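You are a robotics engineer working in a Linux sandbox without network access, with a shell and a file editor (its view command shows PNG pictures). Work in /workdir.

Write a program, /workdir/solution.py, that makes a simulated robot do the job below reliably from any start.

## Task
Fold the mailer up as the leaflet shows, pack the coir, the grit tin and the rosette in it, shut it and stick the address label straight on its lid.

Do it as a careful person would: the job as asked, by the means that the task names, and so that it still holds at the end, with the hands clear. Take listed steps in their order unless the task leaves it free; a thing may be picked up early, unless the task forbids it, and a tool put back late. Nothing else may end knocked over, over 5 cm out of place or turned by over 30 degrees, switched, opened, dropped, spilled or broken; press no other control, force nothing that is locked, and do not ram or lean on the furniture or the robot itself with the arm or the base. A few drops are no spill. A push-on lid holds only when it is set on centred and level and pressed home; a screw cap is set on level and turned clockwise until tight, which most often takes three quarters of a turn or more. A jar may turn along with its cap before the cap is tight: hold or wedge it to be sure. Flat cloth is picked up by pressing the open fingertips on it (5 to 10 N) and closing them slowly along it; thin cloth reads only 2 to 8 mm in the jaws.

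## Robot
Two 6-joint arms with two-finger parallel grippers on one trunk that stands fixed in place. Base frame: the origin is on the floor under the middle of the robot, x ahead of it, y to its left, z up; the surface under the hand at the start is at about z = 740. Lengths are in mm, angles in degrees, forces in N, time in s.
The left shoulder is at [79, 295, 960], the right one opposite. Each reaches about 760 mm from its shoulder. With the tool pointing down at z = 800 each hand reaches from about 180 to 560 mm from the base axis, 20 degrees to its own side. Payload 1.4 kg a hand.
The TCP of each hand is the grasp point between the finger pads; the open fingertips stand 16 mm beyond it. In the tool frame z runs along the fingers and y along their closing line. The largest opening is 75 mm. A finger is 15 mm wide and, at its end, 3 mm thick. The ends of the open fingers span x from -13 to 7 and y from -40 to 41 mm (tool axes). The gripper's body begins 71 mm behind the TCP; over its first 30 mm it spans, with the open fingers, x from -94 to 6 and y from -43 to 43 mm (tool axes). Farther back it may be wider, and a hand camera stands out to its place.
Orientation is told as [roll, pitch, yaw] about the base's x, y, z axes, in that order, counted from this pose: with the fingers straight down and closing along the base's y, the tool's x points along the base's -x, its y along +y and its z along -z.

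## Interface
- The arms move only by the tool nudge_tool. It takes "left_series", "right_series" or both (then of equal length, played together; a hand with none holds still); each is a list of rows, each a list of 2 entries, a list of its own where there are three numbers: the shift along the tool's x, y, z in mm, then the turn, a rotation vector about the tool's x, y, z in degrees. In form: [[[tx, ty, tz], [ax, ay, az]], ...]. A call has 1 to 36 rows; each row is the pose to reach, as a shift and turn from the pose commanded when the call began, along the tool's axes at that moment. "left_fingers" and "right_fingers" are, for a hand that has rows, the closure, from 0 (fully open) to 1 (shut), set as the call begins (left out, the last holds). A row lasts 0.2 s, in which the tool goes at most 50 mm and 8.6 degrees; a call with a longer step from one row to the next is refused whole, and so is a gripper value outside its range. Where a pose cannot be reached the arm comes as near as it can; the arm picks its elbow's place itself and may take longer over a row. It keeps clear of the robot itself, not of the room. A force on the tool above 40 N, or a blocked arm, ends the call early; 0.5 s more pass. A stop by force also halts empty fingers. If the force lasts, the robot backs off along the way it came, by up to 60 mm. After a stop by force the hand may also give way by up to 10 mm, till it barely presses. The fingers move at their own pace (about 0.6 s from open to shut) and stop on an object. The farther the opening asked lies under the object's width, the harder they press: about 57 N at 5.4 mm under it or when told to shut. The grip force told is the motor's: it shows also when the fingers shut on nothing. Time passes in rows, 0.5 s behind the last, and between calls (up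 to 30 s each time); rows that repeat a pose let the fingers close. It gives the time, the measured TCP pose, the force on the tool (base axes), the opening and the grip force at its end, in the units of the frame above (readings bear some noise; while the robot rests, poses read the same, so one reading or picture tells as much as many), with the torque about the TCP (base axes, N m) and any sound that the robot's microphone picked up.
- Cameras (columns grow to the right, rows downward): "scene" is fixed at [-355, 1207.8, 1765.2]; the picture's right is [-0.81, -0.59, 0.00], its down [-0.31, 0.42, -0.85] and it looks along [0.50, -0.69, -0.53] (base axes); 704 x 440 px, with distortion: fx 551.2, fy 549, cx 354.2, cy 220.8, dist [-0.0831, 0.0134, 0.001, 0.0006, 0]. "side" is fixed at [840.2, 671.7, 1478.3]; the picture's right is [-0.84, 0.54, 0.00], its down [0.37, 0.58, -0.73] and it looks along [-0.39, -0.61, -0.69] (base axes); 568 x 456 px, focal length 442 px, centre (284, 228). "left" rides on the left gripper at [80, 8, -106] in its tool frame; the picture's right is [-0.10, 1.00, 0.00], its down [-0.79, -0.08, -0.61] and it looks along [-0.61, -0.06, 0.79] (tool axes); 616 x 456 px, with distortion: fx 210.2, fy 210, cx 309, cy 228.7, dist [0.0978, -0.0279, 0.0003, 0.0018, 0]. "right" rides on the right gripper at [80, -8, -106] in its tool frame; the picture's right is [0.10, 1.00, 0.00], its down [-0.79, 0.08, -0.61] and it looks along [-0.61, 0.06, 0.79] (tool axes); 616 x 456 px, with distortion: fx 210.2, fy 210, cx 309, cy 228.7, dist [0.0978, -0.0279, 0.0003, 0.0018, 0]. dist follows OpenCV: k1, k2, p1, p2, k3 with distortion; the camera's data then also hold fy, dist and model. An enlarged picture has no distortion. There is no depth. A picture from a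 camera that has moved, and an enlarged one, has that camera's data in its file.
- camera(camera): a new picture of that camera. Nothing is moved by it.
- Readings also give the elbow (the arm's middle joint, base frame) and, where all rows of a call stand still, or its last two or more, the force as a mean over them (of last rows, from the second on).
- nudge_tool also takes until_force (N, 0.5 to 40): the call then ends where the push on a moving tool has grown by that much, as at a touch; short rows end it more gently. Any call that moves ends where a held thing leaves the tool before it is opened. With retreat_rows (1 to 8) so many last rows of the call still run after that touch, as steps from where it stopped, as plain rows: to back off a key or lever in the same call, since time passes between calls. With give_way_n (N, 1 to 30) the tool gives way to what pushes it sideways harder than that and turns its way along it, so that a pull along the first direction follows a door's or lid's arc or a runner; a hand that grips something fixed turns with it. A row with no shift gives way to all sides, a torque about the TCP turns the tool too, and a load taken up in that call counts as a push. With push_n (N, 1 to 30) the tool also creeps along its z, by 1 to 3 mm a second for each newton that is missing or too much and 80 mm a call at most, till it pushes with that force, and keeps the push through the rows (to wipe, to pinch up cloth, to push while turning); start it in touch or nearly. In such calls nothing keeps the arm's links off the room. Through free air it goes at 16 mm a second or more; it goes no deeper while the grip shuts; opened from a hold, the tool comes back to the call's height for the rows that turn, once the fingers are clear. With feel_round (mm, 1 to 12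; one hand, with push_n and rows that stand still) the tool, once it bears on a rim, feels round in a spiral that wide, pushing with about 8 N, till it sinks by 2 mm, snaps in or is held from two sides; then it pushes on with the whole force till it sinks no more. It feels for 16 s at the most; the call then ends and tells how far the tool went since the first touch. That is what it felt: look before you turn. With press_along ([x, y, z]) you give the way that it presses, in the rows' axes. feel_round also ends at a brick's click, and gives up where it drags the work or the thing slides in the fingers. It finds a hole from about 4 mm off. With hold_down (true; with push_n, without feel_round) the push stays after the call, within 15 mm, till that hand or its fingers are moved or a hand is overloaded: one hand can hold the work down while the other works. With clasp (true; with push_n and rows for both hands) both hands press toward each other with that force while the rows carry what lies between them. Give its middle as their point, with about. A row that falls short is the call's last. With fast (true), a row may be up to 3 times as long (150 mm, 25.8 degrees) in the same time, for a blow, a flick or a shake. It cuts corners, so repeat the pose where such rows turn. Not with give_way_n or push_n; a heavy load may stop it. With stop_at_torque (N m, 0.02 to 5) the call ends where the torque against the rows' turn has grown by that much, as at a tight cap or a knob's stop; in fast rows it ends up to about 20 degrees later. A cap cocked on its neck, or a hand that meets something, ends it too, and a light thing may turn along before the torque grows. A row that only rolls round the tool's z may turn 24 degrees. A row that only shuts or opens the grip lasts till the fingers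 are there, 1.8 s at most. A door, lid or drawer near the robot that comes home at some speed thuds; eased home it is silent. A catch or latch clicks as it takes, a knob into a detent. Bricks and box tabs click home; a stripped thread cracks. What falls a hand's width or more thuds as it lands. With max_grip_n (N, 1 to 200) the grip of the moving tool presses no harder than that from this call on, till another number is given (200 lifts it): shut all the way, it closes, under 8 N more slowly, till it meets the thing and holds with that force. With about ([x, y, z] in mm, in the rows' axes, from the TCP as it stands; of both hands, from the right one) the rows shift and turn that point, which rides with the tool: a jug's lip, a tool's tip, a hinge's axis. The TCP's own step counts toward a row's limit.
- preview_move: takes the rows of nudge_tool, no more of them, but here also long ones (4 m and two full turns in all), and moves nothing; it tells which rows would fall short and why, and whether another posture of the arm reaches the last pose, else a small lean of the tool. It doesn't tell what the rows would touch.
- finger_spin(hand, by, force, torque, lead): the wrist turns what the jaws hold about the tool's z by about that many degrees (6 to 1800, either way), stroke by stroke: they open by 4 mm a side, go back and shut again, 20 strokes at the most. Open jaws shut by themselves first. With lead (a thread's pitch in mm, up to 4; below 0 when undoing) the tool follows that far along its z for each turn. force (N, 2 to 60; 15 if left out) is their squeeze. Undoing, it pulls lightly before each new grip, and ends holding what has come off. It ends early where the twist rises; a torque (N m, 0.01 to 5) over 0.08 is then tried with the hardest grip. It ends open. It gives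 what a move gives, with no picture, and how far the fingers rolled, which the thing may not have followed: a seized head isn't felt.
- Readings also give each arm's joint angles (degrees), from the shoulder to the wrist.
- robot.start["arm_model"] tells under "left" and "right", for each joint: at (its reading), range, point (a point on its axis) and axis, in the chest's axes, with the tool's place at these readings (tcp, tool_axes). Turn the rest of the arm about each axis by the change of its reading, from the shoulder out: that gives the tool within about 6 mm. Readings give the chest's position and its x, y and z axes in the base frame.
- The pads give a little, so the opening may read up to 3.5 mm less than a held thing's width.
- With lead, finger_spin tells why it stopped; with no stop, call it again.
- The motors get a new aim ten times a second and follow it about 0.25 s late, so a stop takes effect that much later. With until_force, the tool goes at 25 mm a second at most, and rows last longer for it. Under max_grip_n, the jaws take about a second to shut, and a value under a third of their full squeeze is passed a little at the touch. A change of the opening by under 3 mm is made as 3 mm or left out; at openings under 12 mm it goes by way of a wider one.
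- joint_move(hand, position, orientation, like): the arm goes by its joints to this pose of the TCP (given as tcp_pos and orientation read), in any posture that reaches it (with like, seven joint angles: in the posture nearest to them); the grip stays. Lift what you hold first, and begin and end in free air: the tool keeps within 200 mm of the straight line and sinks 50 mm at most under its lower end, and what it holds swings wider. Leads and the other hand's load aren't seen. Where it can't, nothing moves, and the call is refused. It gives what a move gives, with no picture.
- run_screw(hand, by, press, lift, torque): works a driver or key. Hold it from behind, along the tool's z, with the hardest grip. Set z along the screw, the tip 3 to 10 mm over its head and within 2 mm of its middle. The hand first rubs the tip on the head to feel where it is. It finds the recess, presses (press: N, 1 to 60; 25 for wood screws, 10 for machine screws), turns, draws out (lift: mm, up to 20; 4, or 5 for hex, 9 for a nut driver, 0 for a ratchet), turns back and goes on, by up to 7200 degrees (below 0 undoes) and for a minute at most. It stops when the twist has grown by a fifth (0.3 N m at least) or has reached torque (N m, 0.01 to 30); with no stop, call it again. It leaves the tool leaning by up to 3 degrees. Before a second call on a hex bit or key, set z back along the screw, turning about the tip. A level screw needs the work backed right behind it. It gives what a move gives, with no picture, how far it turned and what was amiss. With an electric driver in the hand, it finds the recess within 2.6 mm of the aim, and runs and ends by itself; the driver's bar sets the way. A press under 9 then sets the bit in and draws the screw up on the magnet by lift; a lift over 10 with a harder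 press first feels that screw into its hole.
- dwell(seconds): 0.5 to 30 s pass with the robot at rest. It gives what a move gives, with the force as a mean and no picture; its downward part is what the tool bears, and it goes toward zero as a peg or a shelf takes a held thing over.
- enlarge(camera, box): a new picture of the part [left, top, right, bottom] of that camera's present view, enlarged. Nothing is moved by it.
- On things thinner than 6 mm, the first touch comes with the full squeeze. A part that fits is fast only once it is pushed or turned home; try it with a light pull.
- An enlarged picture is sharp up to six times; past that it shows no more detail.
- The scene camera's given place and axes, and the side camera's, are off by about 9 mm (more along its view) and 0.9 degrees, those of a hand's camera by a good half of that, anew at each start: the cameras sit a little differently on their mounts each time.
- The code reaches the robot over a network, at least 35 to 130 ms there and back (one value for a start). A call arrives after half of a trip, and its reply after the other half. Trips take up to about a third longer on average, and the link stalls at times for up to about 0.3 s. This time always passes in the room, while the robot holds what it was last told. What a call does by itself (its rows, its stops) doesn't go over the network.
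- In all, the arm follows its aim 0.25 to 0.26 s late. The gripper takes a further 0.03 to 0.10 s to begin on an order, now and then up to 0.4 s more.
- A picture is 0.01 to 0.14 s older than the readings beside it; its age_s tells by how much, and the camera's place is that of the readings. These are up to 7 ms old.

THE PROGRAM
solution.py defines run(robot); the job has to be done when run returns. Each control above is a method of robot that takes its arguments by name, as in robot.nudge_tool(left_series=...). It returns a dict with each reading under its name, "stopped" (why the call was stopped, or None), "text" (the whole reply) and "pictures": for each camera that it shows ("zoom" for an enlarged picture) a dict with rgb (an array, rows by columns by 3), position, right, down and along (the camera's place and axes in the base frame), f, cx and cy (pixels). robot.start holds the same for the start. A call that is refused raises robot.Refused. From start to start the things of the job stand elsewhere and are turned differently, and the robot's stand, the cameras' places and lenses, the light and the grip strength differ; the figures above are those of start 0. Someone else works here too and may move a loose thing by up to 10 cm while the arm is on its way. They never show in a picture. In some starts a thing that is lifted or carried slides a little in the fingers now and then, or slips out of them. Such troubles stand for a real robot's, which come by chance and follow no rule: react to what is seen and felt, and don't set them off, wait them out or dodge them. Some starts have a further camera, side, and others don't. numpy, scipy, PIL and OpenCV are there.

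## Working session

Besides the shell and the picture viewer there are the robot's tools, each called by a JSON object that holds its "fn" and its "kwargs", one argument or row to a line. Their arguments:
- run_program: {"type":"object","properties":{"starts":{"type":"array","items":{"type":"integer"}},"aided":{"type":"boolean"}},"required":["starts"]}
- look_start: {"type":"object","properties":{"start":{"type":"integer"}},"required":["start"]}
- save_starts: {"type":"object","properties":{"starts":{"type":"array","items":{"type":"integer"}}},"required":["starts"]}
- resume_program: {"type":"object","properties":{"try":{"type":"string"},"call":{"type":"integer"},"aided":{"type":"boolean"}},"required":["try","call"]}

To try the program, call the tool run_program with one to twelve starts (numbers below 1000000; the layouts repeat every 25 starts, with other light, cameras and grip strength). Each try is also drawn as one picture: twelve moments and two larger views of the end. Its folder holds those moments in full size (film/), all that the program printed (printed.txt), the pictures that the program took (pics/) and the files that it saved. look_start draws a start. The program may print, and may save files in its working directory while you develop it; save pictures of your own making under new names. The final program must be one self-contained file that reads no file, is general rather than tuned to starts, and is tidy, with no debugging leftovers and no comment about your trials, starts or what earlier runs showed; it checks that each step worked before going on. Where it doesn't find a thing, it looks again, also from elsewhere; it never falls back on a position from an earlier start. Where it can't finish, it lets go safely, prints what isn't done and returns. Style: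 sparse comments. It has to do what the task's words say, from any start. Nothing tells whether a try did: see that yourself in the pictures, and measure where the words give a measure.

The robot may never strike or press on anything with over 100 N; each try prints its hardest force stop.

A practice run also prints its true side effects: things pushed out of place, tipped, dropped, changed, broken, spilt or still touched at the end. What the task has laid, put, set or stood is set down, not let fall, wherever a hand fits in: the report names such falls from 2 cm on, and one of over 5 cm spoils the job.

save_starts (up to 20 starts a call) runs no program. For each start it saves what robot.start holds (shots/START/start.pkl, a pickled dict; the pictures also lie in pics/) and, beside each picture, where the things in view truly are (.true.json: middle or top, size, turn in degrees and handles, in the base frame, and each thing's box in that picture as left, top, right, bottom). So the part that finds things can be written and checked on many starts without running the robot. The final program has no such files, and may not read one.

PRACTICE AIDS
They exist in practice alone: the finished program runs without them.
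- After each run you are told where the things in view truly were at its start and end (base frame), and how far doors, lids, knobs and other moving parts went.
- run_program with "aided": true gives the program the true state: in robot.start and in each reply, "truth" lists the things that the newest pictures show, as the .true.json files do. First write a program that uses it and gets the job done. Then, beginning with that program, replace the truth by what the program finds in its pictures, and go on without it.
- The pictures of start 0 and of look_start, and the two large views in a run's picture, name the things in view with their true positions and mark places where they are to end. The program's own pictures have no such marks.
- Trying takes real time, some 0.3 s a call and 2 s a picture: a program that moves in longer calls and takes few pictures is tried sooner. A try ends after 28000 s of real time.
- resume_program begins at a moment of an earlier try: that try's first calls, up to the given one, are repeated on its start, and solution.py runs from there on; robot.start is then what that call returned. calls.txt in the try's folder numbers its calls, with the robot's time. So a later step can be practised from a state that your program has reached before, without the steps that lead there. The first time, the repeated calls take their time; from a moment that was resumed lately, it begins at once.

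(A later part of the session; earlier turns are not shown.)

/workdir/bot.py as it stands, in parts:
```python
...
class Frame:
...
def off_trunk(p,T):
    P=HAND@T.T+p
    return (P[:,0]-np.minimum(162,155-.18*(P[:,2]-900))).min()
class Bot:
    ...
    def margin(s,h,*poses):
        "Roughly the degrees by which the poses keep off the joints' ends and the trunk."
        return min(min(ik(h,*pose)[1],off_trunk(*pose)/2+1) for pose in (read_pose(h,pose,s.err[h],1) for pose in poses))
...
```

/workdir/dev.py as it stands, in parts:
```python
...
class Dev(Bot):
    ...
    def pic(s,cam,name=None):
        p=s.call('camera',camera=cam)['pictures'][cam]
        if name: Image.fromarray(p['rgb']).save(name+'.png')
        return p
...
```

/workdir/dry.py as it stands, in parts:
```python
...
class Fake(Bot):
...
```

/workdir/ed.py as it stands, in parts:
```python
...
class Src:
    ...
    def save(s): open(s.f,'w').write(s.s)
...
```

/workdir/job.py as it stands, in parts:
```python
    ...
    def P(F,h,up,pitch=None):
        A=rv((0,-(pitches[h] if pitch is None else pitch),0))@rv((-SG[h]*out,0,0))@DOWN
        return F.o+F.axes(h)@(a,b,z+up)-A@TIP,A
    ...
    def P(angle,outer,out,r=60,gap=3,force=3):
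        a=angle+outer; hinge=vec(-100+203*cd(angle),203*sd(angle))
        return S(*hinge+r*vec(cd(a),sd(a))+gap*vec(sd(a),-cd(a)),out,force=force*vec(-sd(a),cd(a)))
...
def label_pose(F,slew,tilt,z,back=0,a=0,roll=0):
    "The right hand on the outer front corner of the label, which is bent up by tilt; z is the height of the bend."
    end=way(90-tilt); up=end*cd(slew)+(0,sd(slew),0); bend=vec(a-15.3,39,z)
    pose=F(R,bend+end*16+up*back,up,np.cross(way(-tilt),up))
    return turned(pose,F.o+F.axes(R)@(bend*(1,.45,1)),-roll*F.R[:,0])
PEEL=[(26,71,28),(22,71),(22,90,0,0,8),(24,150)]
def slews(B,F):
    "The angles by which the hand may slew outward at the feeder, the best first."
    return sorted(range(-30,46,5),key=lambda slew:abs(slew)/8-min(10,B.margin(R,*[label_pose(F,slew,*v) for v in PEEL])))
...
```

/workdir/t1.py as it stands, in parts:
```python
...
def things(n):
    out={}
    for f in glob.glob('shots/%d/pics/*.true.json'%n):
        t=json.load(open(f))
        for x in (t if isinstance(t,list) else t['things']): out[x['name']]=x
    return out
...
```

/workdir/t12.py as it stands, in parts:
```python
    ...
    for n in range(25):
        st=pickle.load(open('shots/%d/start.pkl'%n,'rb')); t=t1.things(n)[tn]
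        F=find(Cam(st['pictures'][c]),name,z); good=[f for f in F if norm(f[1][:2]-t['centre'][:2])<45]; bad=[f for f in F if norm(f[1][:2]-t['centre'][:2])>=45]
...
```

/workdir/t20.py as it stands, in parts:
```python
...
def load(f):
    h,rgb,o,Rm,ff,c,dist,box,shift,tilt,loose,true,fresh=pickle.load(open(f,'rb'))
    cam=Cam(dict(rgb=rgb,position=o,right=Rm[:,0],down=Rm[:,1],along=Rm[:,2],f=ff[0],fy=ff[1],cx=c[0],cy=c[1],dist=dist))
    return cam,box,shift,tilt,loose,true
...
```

```bash
cd /workdir && cat kin.py; cat model.py | head -60; cat dry.py
```

```text
import numpy as np, cv2
from scipy.spatial.transform import Rotation
from scipy.optimize import least_squares
from scipy.ndimage import gaussian_filter1d
L,R='left','right'
SG={L:1,R:-1}
OTHER={L:R,R:L}
TABLE=740.
def vec(*v): return np.array(v,float)
def norm(v,axis=None): return np.linalg.norm(v,axis=axis)
def unit(v): return np.asarray(v,float)/norm(v)
def sd(a): return np.sin(np.radians(a))
def cd(a): return np.cos(np.radians(a))
def rv(v): return cv2.Rodrigues(np.radians(vec(*v)))[0]
def logR(Q): return np.degrees(Rotation.from_matrix(Q).as_rotvec())
UP=vec(0,0,1)
DOWN=np.diag([-1.,1,-1])
TIP=vec(1,0,16)
EDGE=vec(7,0,16)
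LIMITS=vec((-148,173),(-88,118),(2,175),(-88,88),(2,178),(-118,118))
STIFFNESS=vec(280,400,400,25,15,10)
def fk(h,q):
    "Points and axes of the six joints, then the TCP, and the tool's axes."
    y=300*SG[h]
    P=vec((60,y,919),(80,y,960),(80,y,1224),(325,y,1284),(325,y,1210),(325,y,1174.7),(281,y,1043.7))
    A=vec((0,0,-SG[h]),(0,1,0),(0,1,0),(0,1,0),(SG[h],0,0),(0,0,SG[h])); T=DOWN
    for i,angle in enumerate(q-vec(0,0,90,90,90,0)):
        Q=rv(A[i]*angle); P[i+1:]=P[i]+(P[i+1:]-P[i])@Q.T; A[i+1:]=A[i+1:]@Q.T; T=Q@T
    return P,A,T
def ik(h,p,T):
    "Joint angles for a pose, and the margin that is left to the limits."
    W=p+T@(-44,0,-166.3)-(60,300*SG[h],960); az=np.degrees(np.arctan2(W[1],W[0])); Q=rv((0,0,-az)); W=Q@W; T=Q@T
    pitch=np.degrees(np.arctan2(-T[0,2],-T[2,2])); side=np.degrees(np.arcsin(np.clip(T[1,2],-1,1)))
    x,z=W[0]-20+74*sd(pitch),W[2]+74*cd(pitch); upper,fore,far=264,np.hypot(245,60),np.hypot(x,z)
    bend=np.degrees(np.arccos(np.clip((far**2-upper**2-fore**2)/(2*upper*fore),-1,1)))
    q2=np.degrees(np.arctan2(x,z)-np.arctan2(fore*sd(bend),upper+fore*cd(bend))); q3=bend+13.76
    Q=(rv((0,pitch,0))@rv((side,0,0))).T@T@DOWN
    q=vec(-SG[h]*az,q2,q3,180+pitch-q2-q3,90+SG[h]*side,SG[h]*np.degrees(np.arctan2(Q[1,0],Q[0,0])))
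    return q,min((q-LIMITS[:,0]).min(),(LIMITS[:,1]-q).min(),(upper+fore-far)/2)
def axes(z,x):
    z=unit(z); x=unit(x-z*(x@z))
    return np.stack([x,np.cross(z,x),z],1)
# An arm's errors: joint offsets, shift and turn of its foot, shift and turn of its camera.
SPREAD=np.repeat([1.,2.5,4,.6,7,.5],3)
def true_pose(h,q,err):
    P,A,T=fk(h,q); sag=np.zeros(6)
    sag[3:5]=.0045*np.cross(A[3:5],P[6]+T@(-35,0,-95)-P[3:5])@-UP
    P,A,T=fk(h,q+err[:6]+sag); Q=rv(err[9:12])
    return P[1]+err[6:9]+Q@(P[6]-P[1]),Q@T
def read_pose(h,pose,err,rounds=2):
    "What the readings show when the tool truly is at this pose."
    p,T=pose
    for _ in range(rounds):
        q=ik(h,p,T)[0]; P,A,T0=fk(h,q); p1,T1=true_pose(h,q,err); p,T=pose[0]+P[6]-p1,T0@T1.T@pose[1]
    return p,T
from core import *
from scipy.spatial import ConvexHull
# flat outlines (a,b) for the left half; name: parent, hinge point, hinge axis, polygon
def sym(P): return P+[(a,-b) for a,b in P[::-1]]
PARTS={
 'base':(None,None,None,sym([(-64,103),(64,103)])),
 'front':('base',(-64,0),(0,1,0),sym([(-133.5,100),(-64,100)])),
 'back':('base',(64,0),(0,-1,0),sym([(64,100),(133,100)])),
 'lid':('back',(133,0),(0,-1,0),sym([(133,93),(258,93)])),
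 'tuck':('lid',(258,0),(0,-1,0),sym([(258,87),(300,87),(312,83),(318,75),(320,64)]))}
for s,k in ((1,'L'),(-1,'R')):
    m=lambda P:[(a,s*b) for a,b in P]
    PARTS.update({
    'fe'+k:('front',(0,s*100),(s,0,0),m([(-67,100),(-67,157),(-71,161),(-116,161),(-128.5,136),(-131,100)])),
    'be'+k:('back',(0,s*100),(s,0,0),m([(67,100),(67,157),(71,161),(116,161),(128.5,136),(131,100)])),
    'wing'+k:('lid',(0,s*93),(s,0,0),m([(136,93),(136,100),(143,118),(160,137),(188,154),(230,154),(251,93)])),
    'outer'+k:('base',(0,s*103),(s,0,0),m([(-67,103),(67,103),(67,172),(-67,172)])),
    'top'+k:('outer'+k,(0,s*172),(s,0,0),m([(-63,172),(63,172),(63,179),(-63,179)])),
    'inner'+k:('top'+k,(0,s*179),(s,0,0),m([(-62,179),(62,179),(58.5,247),(-58.5,247)]))})
def place(name,A):
    par,p,ax,_=PARTS[name]
    if par is None: return np.eye(3),vec(0,0,1.5)
    Rp,tp=place(par,A); Rk=rv(vec(*ax)*A.get(name,A.get(name[:-1],0))); p=vec(*p,0)
    return Rp@Rk,tp+Rp@(p-Rk@p)
_g={}
def grid(name):
    if name not in _g:
        P=np.array(PARTS[name][3],np.float32); lo,hi=P.min(0),P.max(0)
        G=[(a,b) for a in np.arange(lo[0],hi[0],4) for b in np.arange(lo[1],hi[1],4) if cv2.pointPolygonTest(P,(float(a),float(b)),False)>0]
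        for u,v in zip(P,np.roll(P,1,0)): G+=list(np.linspace(u,v,int(np.linalg.norm(u-v)/2)+2))
        _g[name]=np.c_[np.array(G),np.zeros(len(G))]
    return _g[name]
def cloud(name,A): Rk,t=place(name,A); return grid(name)@Rk.T+t
def box(x,y,z): return np.array([(a,b,c) for a in x for b in y for c in z],float)
def pieces(w):
    y=w/2; out={}
    for s,k in ((1,'+'),(-1,'-')):
        a=[(7,0,16),(7,2.5,16),(-5,0,16),(-5,2.5,16),(7,0,-10),(7,7.5,-10),(-26,0,-10),(-26,7.5,-10)]
        b=[(7,0,-10),(7,7.5,-10),(-26,0,-10),(-26,7.5,-10),(7,0,-52),(7,24,-52),(-52,16,-33),(-52,0,-33),(-72,0,-52),(-72,24,-52)]
        out['tip'+k]=(np.array(a,float)+(0,y,0))*(1,s,1); out['fin'+k]=(np.array(b,float)+(0,y,0))*(1,s,1)
        out['root'+k]=(box((-98,7),(0,24),(-62,-52))+(0,y,0))*(1,s,1)
    out['body']=box((-97,5),(-42,42),(-87,-62)); out['cam']=box((70,100),(-23,23),(-125,-95)); out['stalk']=box((-14,85),(-8,8),(-150,-120))
    out['neck']=box((-74,-14),(-30,30),(-200,-87)); out['motor']=box((-110,-14),(-30,30),(-200,-140))
    return out
_h={}
def clear(pose,w,A,M,names=None,lim=12):
    if w not in _h: _h[w]={k:ConvexHull(P).equations for k,P in pieces(w).items()}
    p,T=pose; res=[]
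    for n in names or PARTS:
        X=(cloud(n,A)@M.R.T+M.o-p)@T
        d={k:(X@E[:,:3].T+E[:,3]).max(1).min()-1.5 for k,E in _h[w].items()}
        res+=[(v,n,k) for k,v in d.items() if v<lim]
    return sorted(res)
def report(tag,h,pose,w,A,M,lim=12):
    q,m=ik(h,*pose); X=np.concatenate(list(pieces(w).values()))@pose[1].T+pose[0]; Y=(X-M.o)@M.axes(h)
    low=X[X[:,2]<850]; l75=Y[Y[:,2]<80]
    seen=set(); c=['ARM/%s %.0f'%(n,v) for v,n in wrist(h,pose,A,M) if v<lim+8][:1]
    for v,n,k in clear(pose,w,A,M,lim=lim):
        if (n,k[:3]) not in seen: seen.add((n,k[:3])); c.append('%s/%s %.0f'%(n,k,v))
    print(tag,'m%.0f'%m,q.round().astype(int),'z%.0f x%.0f b%.0f'%(Y[:,2].min(),low[:,0].min() if len(low) else 999,l75[:,1].max() if len(l75) else 0),' '.join(c))
"dry run of stages: IK margins by line for given places"
import sys, job, eye, bot, dev, t1, collections, model
from job import *
class Fake(Bot):
    clicks=property(lambda s:len(s.rows),lambda s,v:None)
    def __init__(s,box,first,th=None):
        s.err={h:np.zeros(18) for h in SG}; s.cmd={h:parked(h) for h in SG}; s.pressed={}; s.packed=set(); s.stop=None; s.box=box; s.first=first; s.rows=[]; s.both=[]; s.w={L:0,R:0}
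        s.last={L+'_moment':[-9,0,0],R+'_moment':[9,0,0]}; th=th or t1.things(13)
        s.seen={k:Frame(*th[n]['centre'][:2],th[n]['yaw']+90*(k=='label')) for k,n in zip(FOOT,('coir','grit tin','rosette','address label'))}
    def pose(s,h): return s.cmd[h]
    def force(s,h): return vec(0,0,30)
    def width(s,h): return 70 if sys._getframe(1).f_code.co_name=='pry' else 9 if sys._getframe(1).f_code.co_name in("seat","stroke","palm") else 50
    def feel(s,h,force=8): s.cmd[h]=lifted(s.cmd[h],-8)
    def reaches(s,h,pose): return True
    def judge_thing(s,*a): pass
    def pic(s,*a): pass
    def sabotage(s,h): return False
    keep_label=pic
    def send(s,rows,jaws=None,**k):
        f=sys._getframe(1)
        while not f.f_code.co_filename.endswith('job.py'): f=f.f_back
        s.w.update(jaws or {})
        for i in range(len(next(iter(rows.values())))): s.both.append(('%s:%d'%(f.f_code.co_name,f.f_lineno),*[rows[h][i] if h in rows else s.cmd[h] for h in SG],dict(s.w)))
        for h,w in rows.items(): s.cmd[h]=w[-1]; s.rows+=[('%s:%d%s'%(f.f_code.co_name,f.f_lineno,h[0].upper()),h,p,s.w[h],s.box.copy()) for p in w]
        return True
def nolook(B,h,*a,**k):
    if B.box.A['back']>95 and B.box.A['front']>80: B.box.A['back']=90
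    return B.place
job.look=eye.look=job.glance=nolook
job.holding=lambda *a:True; STAGES=[f for fs in STEPS.values() for f in fs]
job.front_edge=lambda *a:50
job.need=lambda *a:None
job.scout=lambda *a:None; job.held_label=lambda *a:np.zeros(3); job.spy=lambda *a,**k:None; Fake.shot=lambda s,h:type("S",(),{"view":lambda s,e:None})()
def close_in(B,h,name,pose,jaws): B.travel({h:pose(B.seen[name])},{h:jaws}); return B.seen[name]
job.close_in=close_in
def unpacked(B,real=job.unpacked):
    B.shot=lambda h:type('S',(),{'view':lambda s,e:None})(); job.spy=lambda *a,**k:B.place; job.blobs=lambda *a:[]; real(B); return []
job.unpacked=unpacked
def costed(M): M.cost=0; return M
def dry(first,place,stages=None,things=None):
    if things is None: job.spot=lambda B,x,*a,**k:costed(Frame(x,*place))
    B=Fake(Mailer((380,place[0],740),rv(UP*place[1])),first); B.things=things
    for f in stages or STAGES[1:]: f(B)
    return B
def worst(B,lim=4):
    W={}
    for tag,h,p,w,box in B.rows:
        q,m=ik(h,*p); j=np.minimum(q-LIMITS[:,0],LIMITS[:,1]-q)
        if off_trunk(*p)<0 and off_trunk(*p)<W.get(tag+'T',(0,))[0]: W[tag+'T']=off_trunk(*p),''
        if m<W.get(tag,(lim,))[0]: W[tag]=m,'J%d'%(j.argmin()+1) if j.min()<=m+1e-6 else 'far'
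    return ' '.join('%s %.0f%s'%(t,*v) for t,v in W.items())
def arms(B,lim=25):
    W={}
    for tag,pl,pr,w in B.both[::2]: W[tag]=min(W.get(tag,999),model.arms(pl,pr))
    return ' '.join('%s[%d]'%kv for kv in W.items() if kv[1]<lim)
def hands(B,lim=25):
    W={}
    for tag,pl,pr,w in B.both[::2]:
        if norm(pl[0]-pr[0])<330: W[tag]=min(W.get(tag,(999,)),model.hands(pl,w[L],pr,w[R]))
    return ' '.join('%s[%d %s]'%(k,*v) for k,v in W.items() if v[0]<lim)
def room_gaps(B,th,lim=12):
    "the hands' gaps to the feeder, the goods and the table"
    t=th['address label']; F=Frame(*t['centre'][:2],t['yaw']+90).moved(37.7); t=th['grit tin']; G=Frame(*t['centre'][:2],t['yaw']); W={}; packed=False
    for tag,h,p,w,box in B.rows[::2]:
        P,names=model.skin(10*round(w/10)); X=P@p[1].T+p[0]; f=tag.split(':')[0]; packed|=f=='put'
        for k,M,size in (('feeder',F,(60,59,77)),('board',G,(50,130,9)),('goods',G,(30,112,42))):
            if k!='feeder' and f=='fetch' or k=='goods' and packed: continue
            d=abs((X-M.o)@M.R)-size; d=norm(np.maximum(d,0),1)+np.minimum(d.max(1),0); i=d.argmin()
            if k=='feeder' and f=='peel' and names[i][:3] in ('tip','fin'): continue
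            W[tag]=min(W.get(tag,(999,)),(round(d[i]),k+'/'+names[i]))
        far=np.array([n[:3] not in ('tip','fin') for n in names]); W[tag]=min(W[tag] if tag in W else (999,),(round(X[far,2].min()-740),'table'))
    return ' '.join('%s[%d %s]'%(k,*v) for k,v in W.items() if v[0]<lim)
if __name__=='__main__':
    B=dry(L,(40,0)); print(worst(B)); print(arms(B,40)); print(hands(B,35))
```

View /workdir/runs/179_start52/film/10_1004s.png

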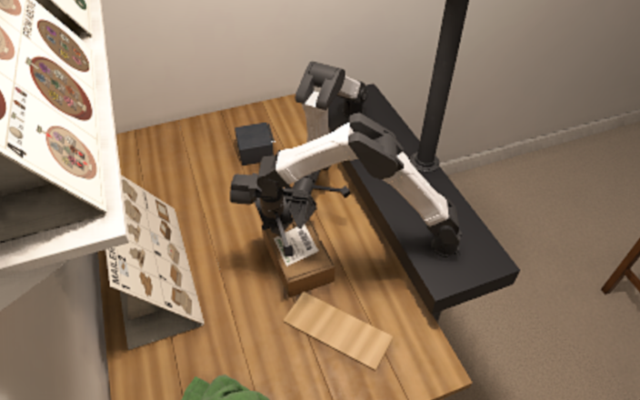

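```bash
cd /workdir && ls runs/179_start62/film runs/179_start62/looks | tail -40; sed -n 60,120p model.py; grep -h "leant on" runs/17[5-9]_*/log.txt | cut -c1-60 | awk '{print $2,$3}' | sort | uniq -c; grep -l "leant on" runs/17[0-9]_*/log.txt
```

```text
384g.pkl
398.pkl
416r.pkl
430.pkl
438.pkl
439c.pkl
439g.pkl
439r.pkl
442.pkl
447.pkl
455.pkl
467.pkl
472.pkl
478.pkl
486.pkl
498.pkl
500.pkl
510.pkl
515.pkl
526.pkl
532.pkl
543.pkl
545.pkl
557.pkl
561l.pkl
563l.pkl
566l.pkl
568l.pkl
571l.pkl
573l.pkl
576l.pkl
578l.pkl
581l.pkl
587.pkl
589.pkl
594l.pkl
597l.pkl
599l.pkl
602l.pkl
604l.pkl
    print(tag,'m%.0f'%m,q.round().astype(int),'z%.0f x%.0f b%.0f'%(Y[:,2].min(),low[:,0].min() if len(low) else 999,l75[:,1].max() if len(l75) else 0),' '.join(c))
_s={}
def skin(w):
    if w not in _s:
        out={}
        for k,P in pieces(w).items():
            H=ConvexHull(P); G=[]
            for a,b,c in P[H.simplices]:
                n=int(max(np.linalg.norm(b-a),np.linalg.norm(c-a))/9)+1
                G+=[a+(b-a)*i/n+(c-a)*j/n for i in range(n+1) for j in range(n+1-i)]
            out[k]=np.unique(np.round(G),axis=0)
        _s[w]=(np.concatenate(list(out.values())),np.concatenate([[k]*len(v) for k,v in out.items()]))
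    return _s[w]
def gap(pa,wa,pb,wb):
    from scipy.spatial import cKDTree
    (A,na),(Bq,nb)=skin(wa),skin(wb)
    d,j=cKDTree(Bq@pb[1].T+pb[0]).query(A@pa[1].T+pa[0]); i=d.argmin()
    return round(d[i]),str(na[i]),str(nb[j[i]])
def balls(h,pose):
    v=[28,-48,-26,54,-4,52,42,-89,44]
    q,m=ik(h,*pose); P,A,T=fk(h,q); x4=A[4]*SG[h]; z4=unit(P[3]-P[4]); p=pose[0]; S=[]
    def cap(a,b,rad,n): S.extend(np.r_[a+(b-a)*t,rad] for t in np.linspace(0,1,n))
    cap(P[2],P[3],v[0],10); cap(P[3],P[3]+x4*v[1]-z4*v[2],v[3],3); cap(P[4]+x4*v[4],P[4]+x4*v[5],v[6],4); cap(p+T@(-44,0,-166),p+T@(-44,0,v[7]),v[8],4)
    return np.array(S)
def arms(pl,pr):
    A,Bq=balls(L,pl),balls(R,pr)
    return round((np.linalg.norm(A[:,None,:3]-Bq[:,:3],axis=-1)-A[:,3:]-Bq[:,3]).min())
def wrist(h,pose,A,M,names=('lid','tuck','wingL','wingR')):
    S=balls(h,pose)[:17]; out=[]
    for n in names:
        X=cloud(n,A)@M.R.T+M.o
        out.append(((np.linalg.norm(X[:,None]-S[:,:3],axis=-1)-S[:,3]+6).min(),n))
    return sorted(out)
def hands(pl,wl,pr,wr):
    "gap between one hand's skin and the other's skin or arm"
    wl,wr=(10*round(w/10) for w in (wl,wr)); g=gap(pl,wl,pr,wr); out=g[0],g[1]+'/'+g[2]
    for h,p,w,q in ((R,pl,wl,pr),(L,pr,wr,pl)):
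        X=skin(w)[0][::2]@p[1].T+p[0]; S=balls(h,q)[:17]; d=np.linalg.norm(X[:,None]-S[:,:3],axis=-1)-S[:,3]+6; i,j=np.unravel_index(d.argmin(),d.shape)
        out=min(out,(round(d.min()),'%s/%sarm%d'%(skin(w)[1][::2][i],h[0],j)))
    return out
      1 approach:72 trav
      2 fold_tuck:438 go
      1 fold_tuck:439 jaws
      2 peel:459 sett
      3 peel:490 trav
      3 release:534 go
runs/170_start8/log.txt
runs/176_start35/log.txt
runs/179_start52/log.txt
runs/179_start57/log.txt
runs/179_start62/log.txt
runs/179_start72/log.txt
```

```bash
cd /workdir && tail -3 runs/179_start62/calls.txt | cut -c1-300; grep -n "^609\|^ *609" runs/179_start62/calls.txt | cut -c1-400; ls runs/179_start62/pics | tail -8; grep -h -B2 -A2 "leant on" runs/170_start8/log.txt runs/176_start35/log.txt | cut -c1-220; grep -B3 -A3 "leant on" runs/179_start57/log.txt | cut -c1-220
```

```text
613 1027.3 s nudge_tool
614 1028.4 s nudge_tool
615 1030.0 s nudge_tool
609:609 1024.7 s nudge_tool
657_right.json
657_right.png
659_right.json
659_right.png
666_left.json
666_left.png
667_right.json
667_right.png
181 fold_ear:152 trav R -90 158 111 F 5 -2 0 w0
182 fold_ear:152 go R -96 159 38 F 0 1 1 w0
183 fold_ear:153 go R -56 71 34 F 8 4 2 w0 Rfe=172 x=395 y=61 yaw=0 !! the right forearm leant on something, up to 10 N
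184 fold_ear:154 go R -19 105 98 F -1 -1 -4 w0 Rfe=90 !! the right forearm leant on something, up to 5 N
185 fold_ear:155 LOOK R q0.48 err 1 -1 r-0.3 t0 Rfe=90/90 Rbe=85/86
186 fold_ears:161 trav R -41 139 146 F 6 -2 0 w0 y=58
--
532 peel:459 trav R -78 418 134 F 0 -2 2 w35.9 lab 0 0 75 r-2 t0 [814.0, 816.0]
533 peel:459 trav R -79 416 92 F 0 -2 4 w35.9
534 peel:459 sett R -78 416 88 F -1 -3 4 w35.9 !! the right forearm leant on something, up to 6 N
535 peel:459 sett R -78 415 88 F -1 1 1 w35.9 !! the right forearm leant on something, up to 5 N
536 peel:459 go R -57 401 75 F -1 -1 2 w35.9
537 peel:459 sett R -58 398 75 F 0 4 -3 w35.9
494 fold_tuck:437 trav R 94 81 263 F -3 0 -2 w56 !! right ..(row 1: joint 4 at its end (1 is at the shoulder); short by 20.0 mm and 5.0 degrees)
495 fold_tuck:437 go R 76 39 215 F -10 3 -3 w56 tuck=-1
496 fold_tuck:437 jaws R 78 38 215 F -2 1 2 w2.1 lid=-6 tuck=4
497 fold_tuck:438 go R 32 42 213 F 3 -4 -5 w2.1 lid=5 tuck=38 x=415 y=14 tilt=2 !! the left forearm leant on something, up to 6 N
498 fold_tuck:439 jaws R 29 34 212 F 1 -1 -4 w30.1 lid=2 x=413 yaw=-0 tilt=0
499 fold_tuck:439 leav R -8 71 259 F 3 -4 1 w30.1
500 approach:72 trav R -72 221 182 F -2 1 2 w30.1
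```

```bash
cd /workdir && python3 - <<'E'
from PIL import Image
ims=[Image.open('runs/179_start62/%s.png'%n) for n in ('z2r','z2l')]+[Image.open('runs/179_start52/%s.png'%n) for n in ('z1r','z1l')]
W=Image.new('RGB',(616*2,456*2))
for i,im in enumerate(ims): W.paste(im,(616*(i%2),456*(i//2)))
W.save('v/a.png')
E
```

```text
(no output)
```

View /workdir/v/a.png

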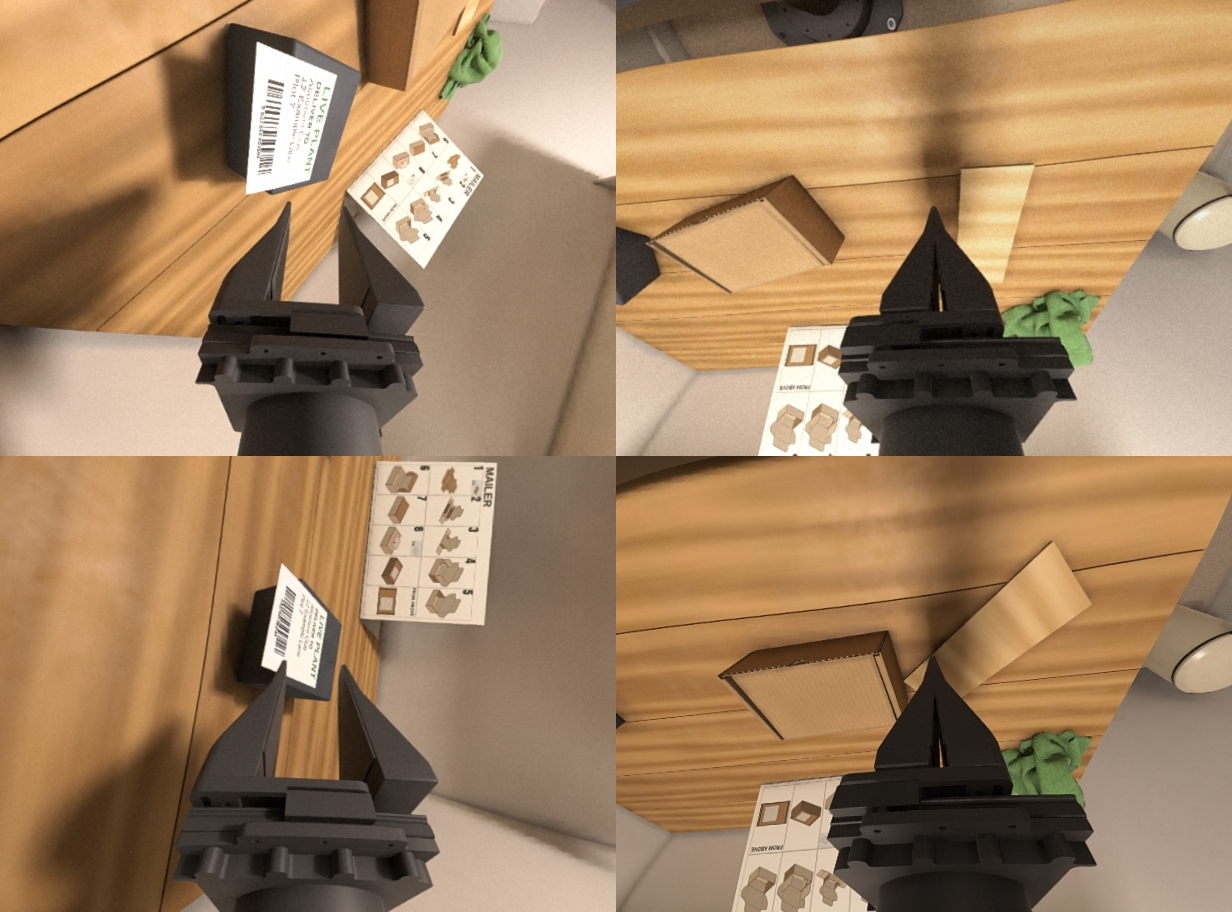

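```bash
cd /workdir && cat > t30.py <<'E'
from job import *
import t1, pickle
np.set_printoptions(precision=0,suppress=True,linewidth=200)
def show(tag,F,slew):
    for nm,v in [('pre',(35,110,30))]+[('P%d'%i,v) for i,v in enumerate(PEEL)]:
        p=label_pose(F,slew,*v); q,m=ik(R,*p); P,A,T=fk(R,q); cam=p[0]+p[1]@(80,-8,-106)
        print(tag,nm,'q',q,'m%.0f'%m,'elbow',P[2],'J4',P[3],'J5',P[4],'cam',cam,'trunk %.0f'%off_trunk(*p))
for st,(x,y),slew in ((52,(353,-352),45),(62,(405,-332),0),(35,None or (0,0),None)):
    t=t1.things(st%25)['address label']; print(st,t['centre'],t['yaw'])
import glob
for st in (52,62):
    f=sorted(glob.glob('runs/179_start%d/looks/*l.pkl'%st))[-1]
    name,rgb,o,Rm,f_,c,dist,true=pickle.load(open(f,'rb')); print(st,true)
t=t1.things(2)['address label']; show('52',Frame(353,-352,t['yaw']+90),45)
t=t1.things(12)['address label']; show('62',Frame(405,-332,t['yaw']+90+33),0); show('62b',Frame(405,-332,t['yaw']+90-33),0)
E
python3 t30.py; cat t1.py | head -20; grep -n "^slew\|^-\?[0-9]*$" runs/176_start35/log.txt | head; grep -i "label" runs/179_start62/log.txt | head -3
```

```text
52 [353.0, -352.0, 815.0] -96.0
62 [439.0, -302.0, 815.0] -67.0
35 [379.0, -363.0, 815.0] -82.0
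52 [ 372. -345.  815.]
62 [ 421. -329.  815.]
52 pre q [-61.  34. 118.  59.  28.  -8.] m26 elbow [ 142. -446. 1179.] J4 [ 224. -592.  991.] J5 [ 205. -559.  927.] cam [ 178. -425.  946.] trunk 1
52 P0 q [-62.  45. 118.  53.  23. -20.] m21 elbow [ 157. -483. 1146.] J4 [ 217. -595.  929.] J5 [ 196. -556.  869.] cam [ 166. -422.  882.] trunk -24
52 P1 q [-57.  45. 123.  40.  18. -13.] m16 elbow [ 172. -475. 1146.] J4 [ 232. -568.  919.] J5 [ 213. -538.  853.] cam [ 182. -404.  863.] trunk -11
52 P2 q [-56.  32. 129.  33.  22.  -5.] m20 elbow [ 149. -434. 1183.] J4 [ 224. -546.  969.] J5 [ 213. -530.  897.] cam [ 183. -396.  889.] trunk -6
52 P3 q [-57.  29. 123.  55.  19. -10.] m17 elbow [ 141. -425. 1190.] J4 [ 232. -566. 1002.] J5 [ 214. -538.  936.] cam [ 184. -404.  947.] trunk 6
62 pre q [-39.  36.  95.  56.  35.  -9.] m32 elbow [ 197. -412. 1173.] J4 [ 369. -553. 1054.] J5 [ 362. -547.  981.] cam [ 284. -440.  940.] trunk 106
62 P0 q [-42.  47.  95.  53.  27. -17.] m25 elbow [ 220. -442. 1139.] J4 [ 367. -573.  982.] J5 [ 352. -560.  910.] cam [ 278. -449.  877.] trunk 88
62 P1 q [-39.  50.  98.  45.  22. -13.] m20 elbow [ 232. -439. 1131.] J4 [ 375. -554.  958.] J5 [ 363. -544.  885.] cam [ 290. -431.  855.] trunk 98
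62 P2 q [-39.  42. 104.  38.  22. -13.] m20 elbow [ 213. -424. 1156.] J4 [ 359. -541.  987.] J5 [ 354. -538.  913.] cam [ 285. -428.  866.] trunk 95
62 P3 q [-38.  38.  95.  56.  24. -11.] m22 elbow [ 203. -413. 1168.] J4 [ 375. -550. 1044.] J5 [ 365. -542.  971.] cam [ 291. -430.  939.] trunk 112
62b pre q [-31. -24. 172. -21.  73.  77.] m3 elbow [ -14. -255. 1202.] J4 [ 141. -349. 1025.] J5 [ 191. -380.  981.] cam [ 257. -265.  940.] trunk -6
62b P0 q [-34.  34. 182. -98.  69.  79.] m-10 elbow [ 200. -393. 1179.] J4 [ 121. -341.  945.] J5 [ 175. -377.  910.] cam [ 246. -263.  877.] trunk -35
62b P1 q [ -31.   51.  176. -113.   71.   82.] m-25 elbow [ 253. -415. 1127.] J4 [ 136. -345.  915.] J5 [ 194. -380.  885.] cam [ 268. -267.  855.] trunk -19
62b P2 q [ -27.   34.  179. -101.   77.   76.] m-13 elbow [ 209. -376. 1179.] J4 [ 135. -338.  941.] J5 [ 196. -369.  913.] cam [ 269. -262.  866.] trunk -11
62b P3 q [-30. -13. 175. -47.  71.  81.] m-0 elbow [  25. -279. 1217.] J4 [ 139. -347. 1002.] J5 [ 197. -381.  971.] cam [ 270. -267.  939.] trunk -2
from job import *
import json,glob
np.set_printoptions(precision=0,suppress=True,linewidth=200)
def things(n):
    out={}
    for f in glob.glob('shots/%d/pics/*.true.json'%n):
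        t=json.load(open(f))
        for x in (t if isinstance(t,list) else t['things']): out[x['name']]=x
    return out
if __name__=='__main__':
  for n in range(25):
    th=things(n)
    if 'address label' not in th: print(n,'no label'); continue
    t=th['address label']; F=Frame(*t['centre'][:2],t['yaw']+90); row=[]
    for e in (25,35,45,55):
        ms=[]
        for c in (0,180):
            P=F(R,(-31,0,75),vec(-cd(e),0,sd(e)),c); q,m=ik(R,*P); ms.append(m)
        row.append('%d: %.0f %.0f'%(e,*ms))
    print(n,t['centre'][:2],t['yaw']+90,row,'wristx %.0f'%(F(R,(-31,0,75),vec(-cd(35),0,sd(35)),0)[0][0]-166*cd(35)))
541:25
30 SPY label err [-1.3 -2.2] r0.2 [439.0, -302.0, 815.0] 0
561 SPY label err [-1.9 -1.2] r-0.1 [405.0, -332.0, 815.0] 0
563 SPY label None
```

```bash
cd /workdir && ls shots | tr '\n' ' '; python3 - <<'E'
from PIL import Image
import glob
W=Image.new('RGB',(704*2,440*2))
for i,f in enumerate(['shots/2/pics','shots/12/pics','shots/10/pics','shots/0/pics']):
    W.paste(Image.open(glob.glob(f+'/*scene.png')[0]),(704*(i%2),440*(i//2)))
W.save('v/a.png')
E
cat shots/2/pics/*scene.true.json | python3 -c "
import json,sys
t=json.load(sys.stdin); t=t if isinstance(t,list) else t['things']
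for x in t: print(x['name'],x.get('centre'),x.get('size'))"
```

```text
0 1 10 11 12 13 14 15 16 17 18 19 2 20 21 22 23 24 3 4 5 6 7 8 9 mailer [303.0, 32.0, 741.0] [206.0, 128.0, 3.0]
coir [327.0, 424.0, 760.0] [64.0, 44.0, 22.0]
mailer inside None [162.0, 101.0]
grit tin [380.0, 358.0, 760.0] [51.0, 51.0, 23.0]
rosette [431.0, 291.0, 766.0] [43.0, 46.0, 33.0]
address label [353.0, -352.0, 815.0] [100.0, 92.0, 0.0]
mailer front wall [208.0, 6.0, 741.0] None
mailer right front ear [242.0, -118.0, 741.0] None
mailer right outer wall [338.0, -102.0, 741.0] None
mailer right wall top [348.0, -138.0, 741.0] None
mailer back wall [398.0, 57.0, 741.0] None
mailer left front ear [176.0, 131.0, 741.0] None
mailer right back ear [430.0, -68.0, 741.0] None
mailer left outer wall [268.0, 165.0, 741.0] None
mailer right inner wall [357.0, -175.0, 741.0] None
mailer left wall top [258.0, 202.0, 741.0] None
```

View /workdir/v/a.png

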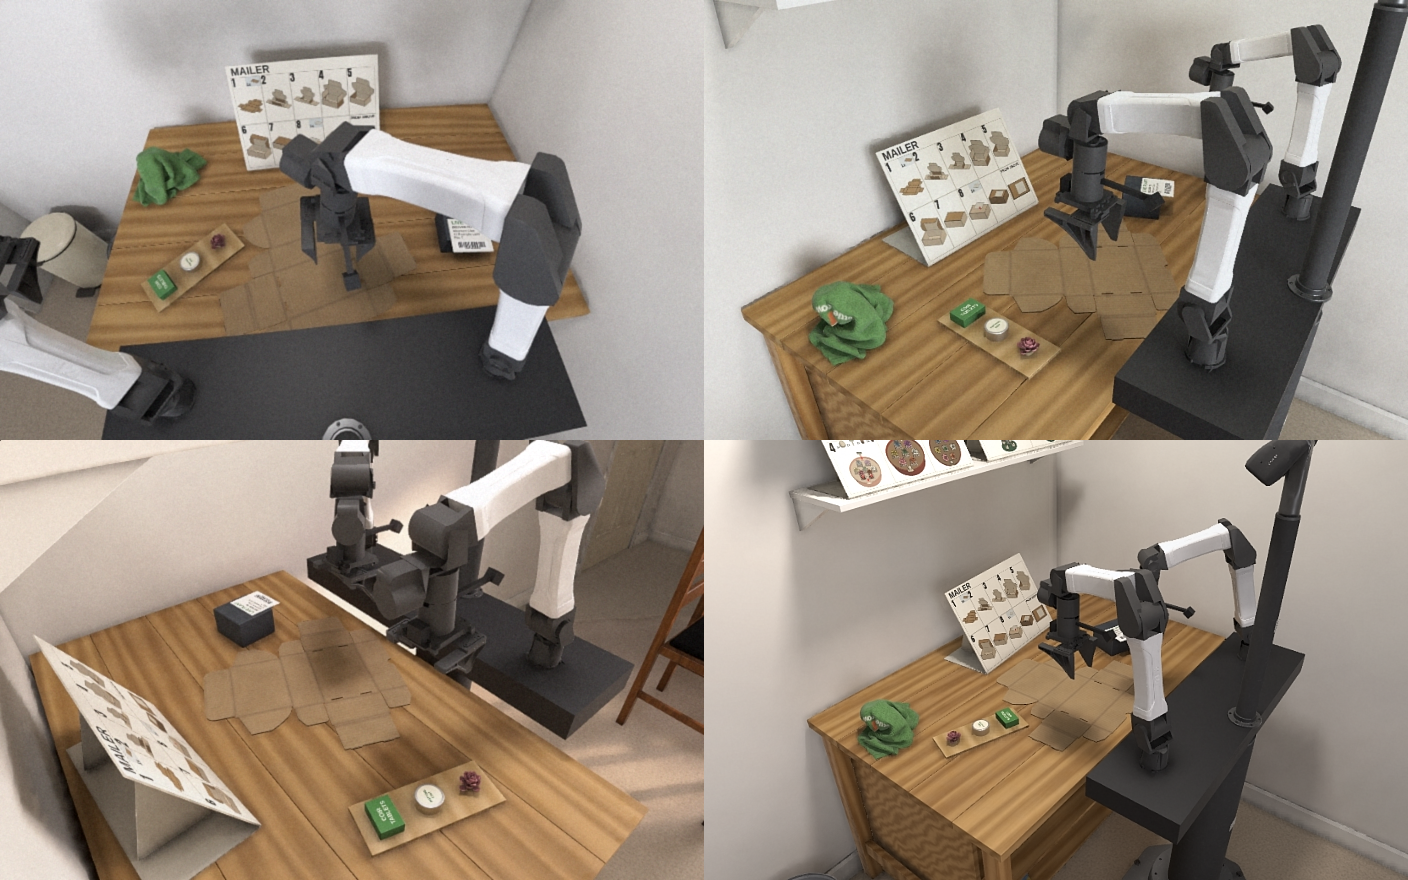

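```bash
cd /workdir && python3 - <<'E'
import t1
print(sorted(set(k for n in range(25) for k in t1.things(n) if not k.startswith('mailer'))))
E
cat > t31.py <<'E'
from job import *
import pickle,glob,json
from PIL import Image
# top view of the table from the fixed cameras
def top(n):
    st=pickle.load(open('shots/%d/start.pkl'%n,'rb')); out=[]
    for k in ('scene',):
        cam=Cam(st['pictures'][k]); xs,ys=np.meshgrid(np.arange(1000,0,-4.),np.arange(-200,-900,-4.),indexing='ij')
        X=np.stack([xs,ys,740+0*xs],-1).reshape(-1,3); p=cam.px(X).reshape(*xs.shape,2).astype(np.float32)
        im=cv2.remap(cam.rgb,p[...,0],p[...,1],cv2.INTER_LINEAR)
        for y in (-500,-600,-700): im[::3,int((-200-y)/4)]=(0,0,255)
        for x in (200,400,600): im[int((1000-x)/4),::3]=(0,0,255)
        cv2.putText(im,str(n),(3,15),0,.6,(255,0,0),2); out.append(im)
    return np.concatenate(out,1)
ims=[top(n) for n in range(25)]+[top(0)*0]*2
Image.fromarray(np.concatenate([np.concatenate(ims[i*9:i*9+9],1) for i in range(3)])).save('v/a.png')
E
python3 t31.py
```

```text
['address label', 'coir', 'goods board', 'grit tin', 'label feeder', 'rosette']
```

View /workdir/v/a.png

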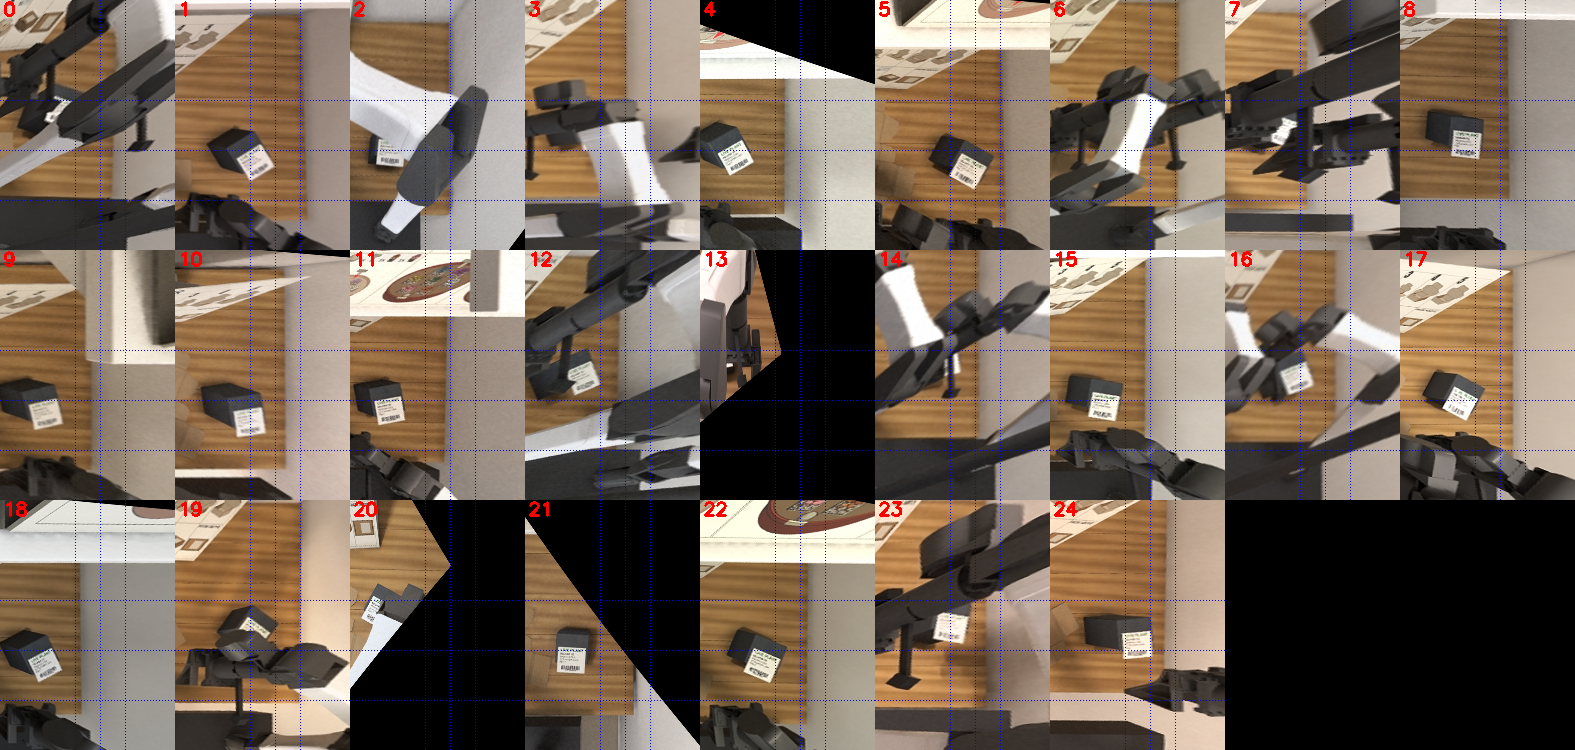

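```bash
cd /workdir && cat > t32.py <<'E'
from job import *
import t1, dry
np.set_printoptions(precision=0,suppress=True,linewidth=200)
EDGE_Y=dict(zip(range(25),[660,730,605,630,540,670,650,670,640,570,645,585,575,600,610,580,645,655,520,700,600,635,630,670,660]))
B=dry.Fake(None,L)
def reach(p): q=ik(R,*p)[0]; P,A,T=fk(R,q); return -P[2:5,1].min()
if __name__=='__main__':
  for n in range(25):
    t=t1.things(n)['address label']; F=Frame(*t['centre'][:2],t['yaw']+90); s0=slews(B,F)[0]; row=[]
    for slew in range(-30,46,15):
        ps=[label_pose(F,slew,*v) for v in PEEL+[(35,110,30)]]
        row.append('%3d/%4d'%(B.margin(R,*ps[:-1]),EDGE_Y[n]-max(map(reach,ps))))
    ps=[label_pose(F,s0,*v) for v in PEEL+[(35,110,30)]]
    print('%2d'%n,t['centre'][:2],'%4d'%F.yaw,' '.join(row),'| chosen',s0,'m%.0f'%B.margin(R,*ps[:-1]),'wall',[round(EDGE_Y[n]-reach(p)) for p in ps])
E
python3 t32.py
```

```text
 0 [496.0, -267.0]  -18 -19/ 385   5/ 366   0/ 360  -4/ 320   0/ 267   9/ 221 | chosen -10 m9 wall [392, 394, 394, 367, 363]
 1 [383.0, -396.0]   31  -6/ 243   1/ 195  14/ 149  20/  86 -11/  45 -44/  34 | chosen 0 m15 wall [149, 159, 169, 161, 158]
 2 [353.0, -352.0]   -6 -134/ 253 -119/ 133 -38/ 129 -31/ 135 -23/  83 -10/   9 | chosen 45 m-11 wall [10, 37, 59, 39, 13]
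 3 [417.0, -331.0]   20 -22/ 234   5/ 196  18/ 145  21/ 101  17/  50  -4/   9 | chosen 0 m18 wall [145, 152, 162, 153, 151]
 4 [394.0, -254.0]   29 -37/ 184  -4/ 153  14/ 106  21/  68  16/  28   3/   0 | chosen 0 m14 wall [107, 116, 126, 117, 114]
 5 [375.0, -444.0]  -29 -21/ 317 -37/ 239 -39/ 197 -41/ 196 -34/ 142 -28/  87 | chosen -30 m-21 wall [353, 317, 334, 332, 346]
 6 [437.0, -374.0]  -22   3/ 348 -13/ 315 -17/ 260  -6/ 218   2/ 165   9/ 118 | chosen 45 m10 wall [123, 136, 143, 135, 118]
 7 [455.0, -295.0]  -18 -16/ 377   0/ 363 -15/ 354 -14/ 302  -3/ 249  13/ 203 | chosen 45 m13 wall [208, 222, 229, 222, 204]
 8 [476.0, -360.0]   -5  -4/ 310  -2/ 262   6/ 213  22/ 159  25/ 110  14/  70 | chosen 5 m11 wall [197, 198, 209, 197, 195]
 9 [387.0, -243.0]   14 -46/ 237 -38/ 223 -10/ 184   8/ 145  15/ 107  13/  61 | chosen 20 m12 wall [132, 145, 155, 146, 134]
10 [379.0, -363.0]    8 -48/ 210 -19/ 203 -13/ 168  -3/ 118   7/  56   6/   2 | chosen 40 m11 wall [17, 42, 62, 44, 24]
11 [365.0, -290.0]   11 -105/ 246 -48/ 153 -17/ 161  -6/ 122   2/  73   9/  18 | chosen 45 m10 wall [19, 47, 66, 49, 24]
12 [439.0, -302.0]   23 -16/ 208   6/ 160  23/ 110  23/  68  16/  27  -1/ -12 | chosen 0 m24 wall [110, 118, 128, 119, 117]
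13 [503.0, -289.0]   11  -1/ 286   5/ 237  17/ 186  34/ 138  23/  98  13/  63 | chosen 0 m18 wall [187, 191, 201, 191, 190]
14 [467.0, -310.0]   10 -11/ 278   0/ 229  14/ 179  30/ 130  20/  89  13/  44 | chosen 0 m15 wall [179, 183, 194, 183, 182]
15 [375.0, -320.0]  -10 -33/ 243 -108/ 230 -48/ 126 -23/ 131 -17/ 106  -4/  51 | chosen 45 m-4 wall [55, 84, 92, 84, 52]
16 [423.0, -392.0]   21  -6/ 194  12/ 146  22/  96  19/  52  11/  -9 -28/ -44 | chosen 0 m22 wall [96, 103, 113, 104, 102]
17 [401.0, -362.0]  -29 -30/ 348 -18/ 345 -44/ 278 -35/ 209 -21/ 193 -15/ 160 | chosen -20 m-13 wall [375, 367, 373, 347, 342]
18 [375.0, -330.0]   26 -29/  85  -7/  67   4/  18  12/ -29  16/ -82 -12/-109 | chosen 5 m10 wall [4, 15, 25, 16, 11]
19 [445.0, -405.0]  -36 -21/ 402   4/ 384 -13/ 338 -15/ 286  -6/ 240   1/ 189 | chosen -15 m5 wall [402, 386, 395, 385, 394]
20 [507.0, -331.0]  -28 -22/ 319   2/ 305   3/ 287  -2/ 235   0/ 181   8/ 132 | chosen -5 m8 wall [309, 303, 308, 300, 301]
21 [378.0, -398.0]   -3 -47/ 203 -28/ 180 -22/ 163 -16/ 109  -6/  54   3/ -17 | chosen 45 m4 wall [-17, 8, 29, 9, -13]
22 [390.0, -333.0]  -22 -27/ 312 -35/ 311 -72/ 246 -36/ 178 -20/ 174 -13/ 139 | chosen 45 m-14 wall [144, 157, 164, 156, 139]
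23 [451.0, -321.0]  -10   0/ 368 -13/ 348 -10/ 298   1/ 246  20/ 195  17/ 153 | chosen 25 m14 wall [215, 223, 233, 223, 212]
24 [450.0, -422.0]    6  -8/ 230  11/ 181  20/ 131  24/  80  16/  31  -2/ -31 | chosen 0 m21 wall [132, 134, 145, 134, 133]
```

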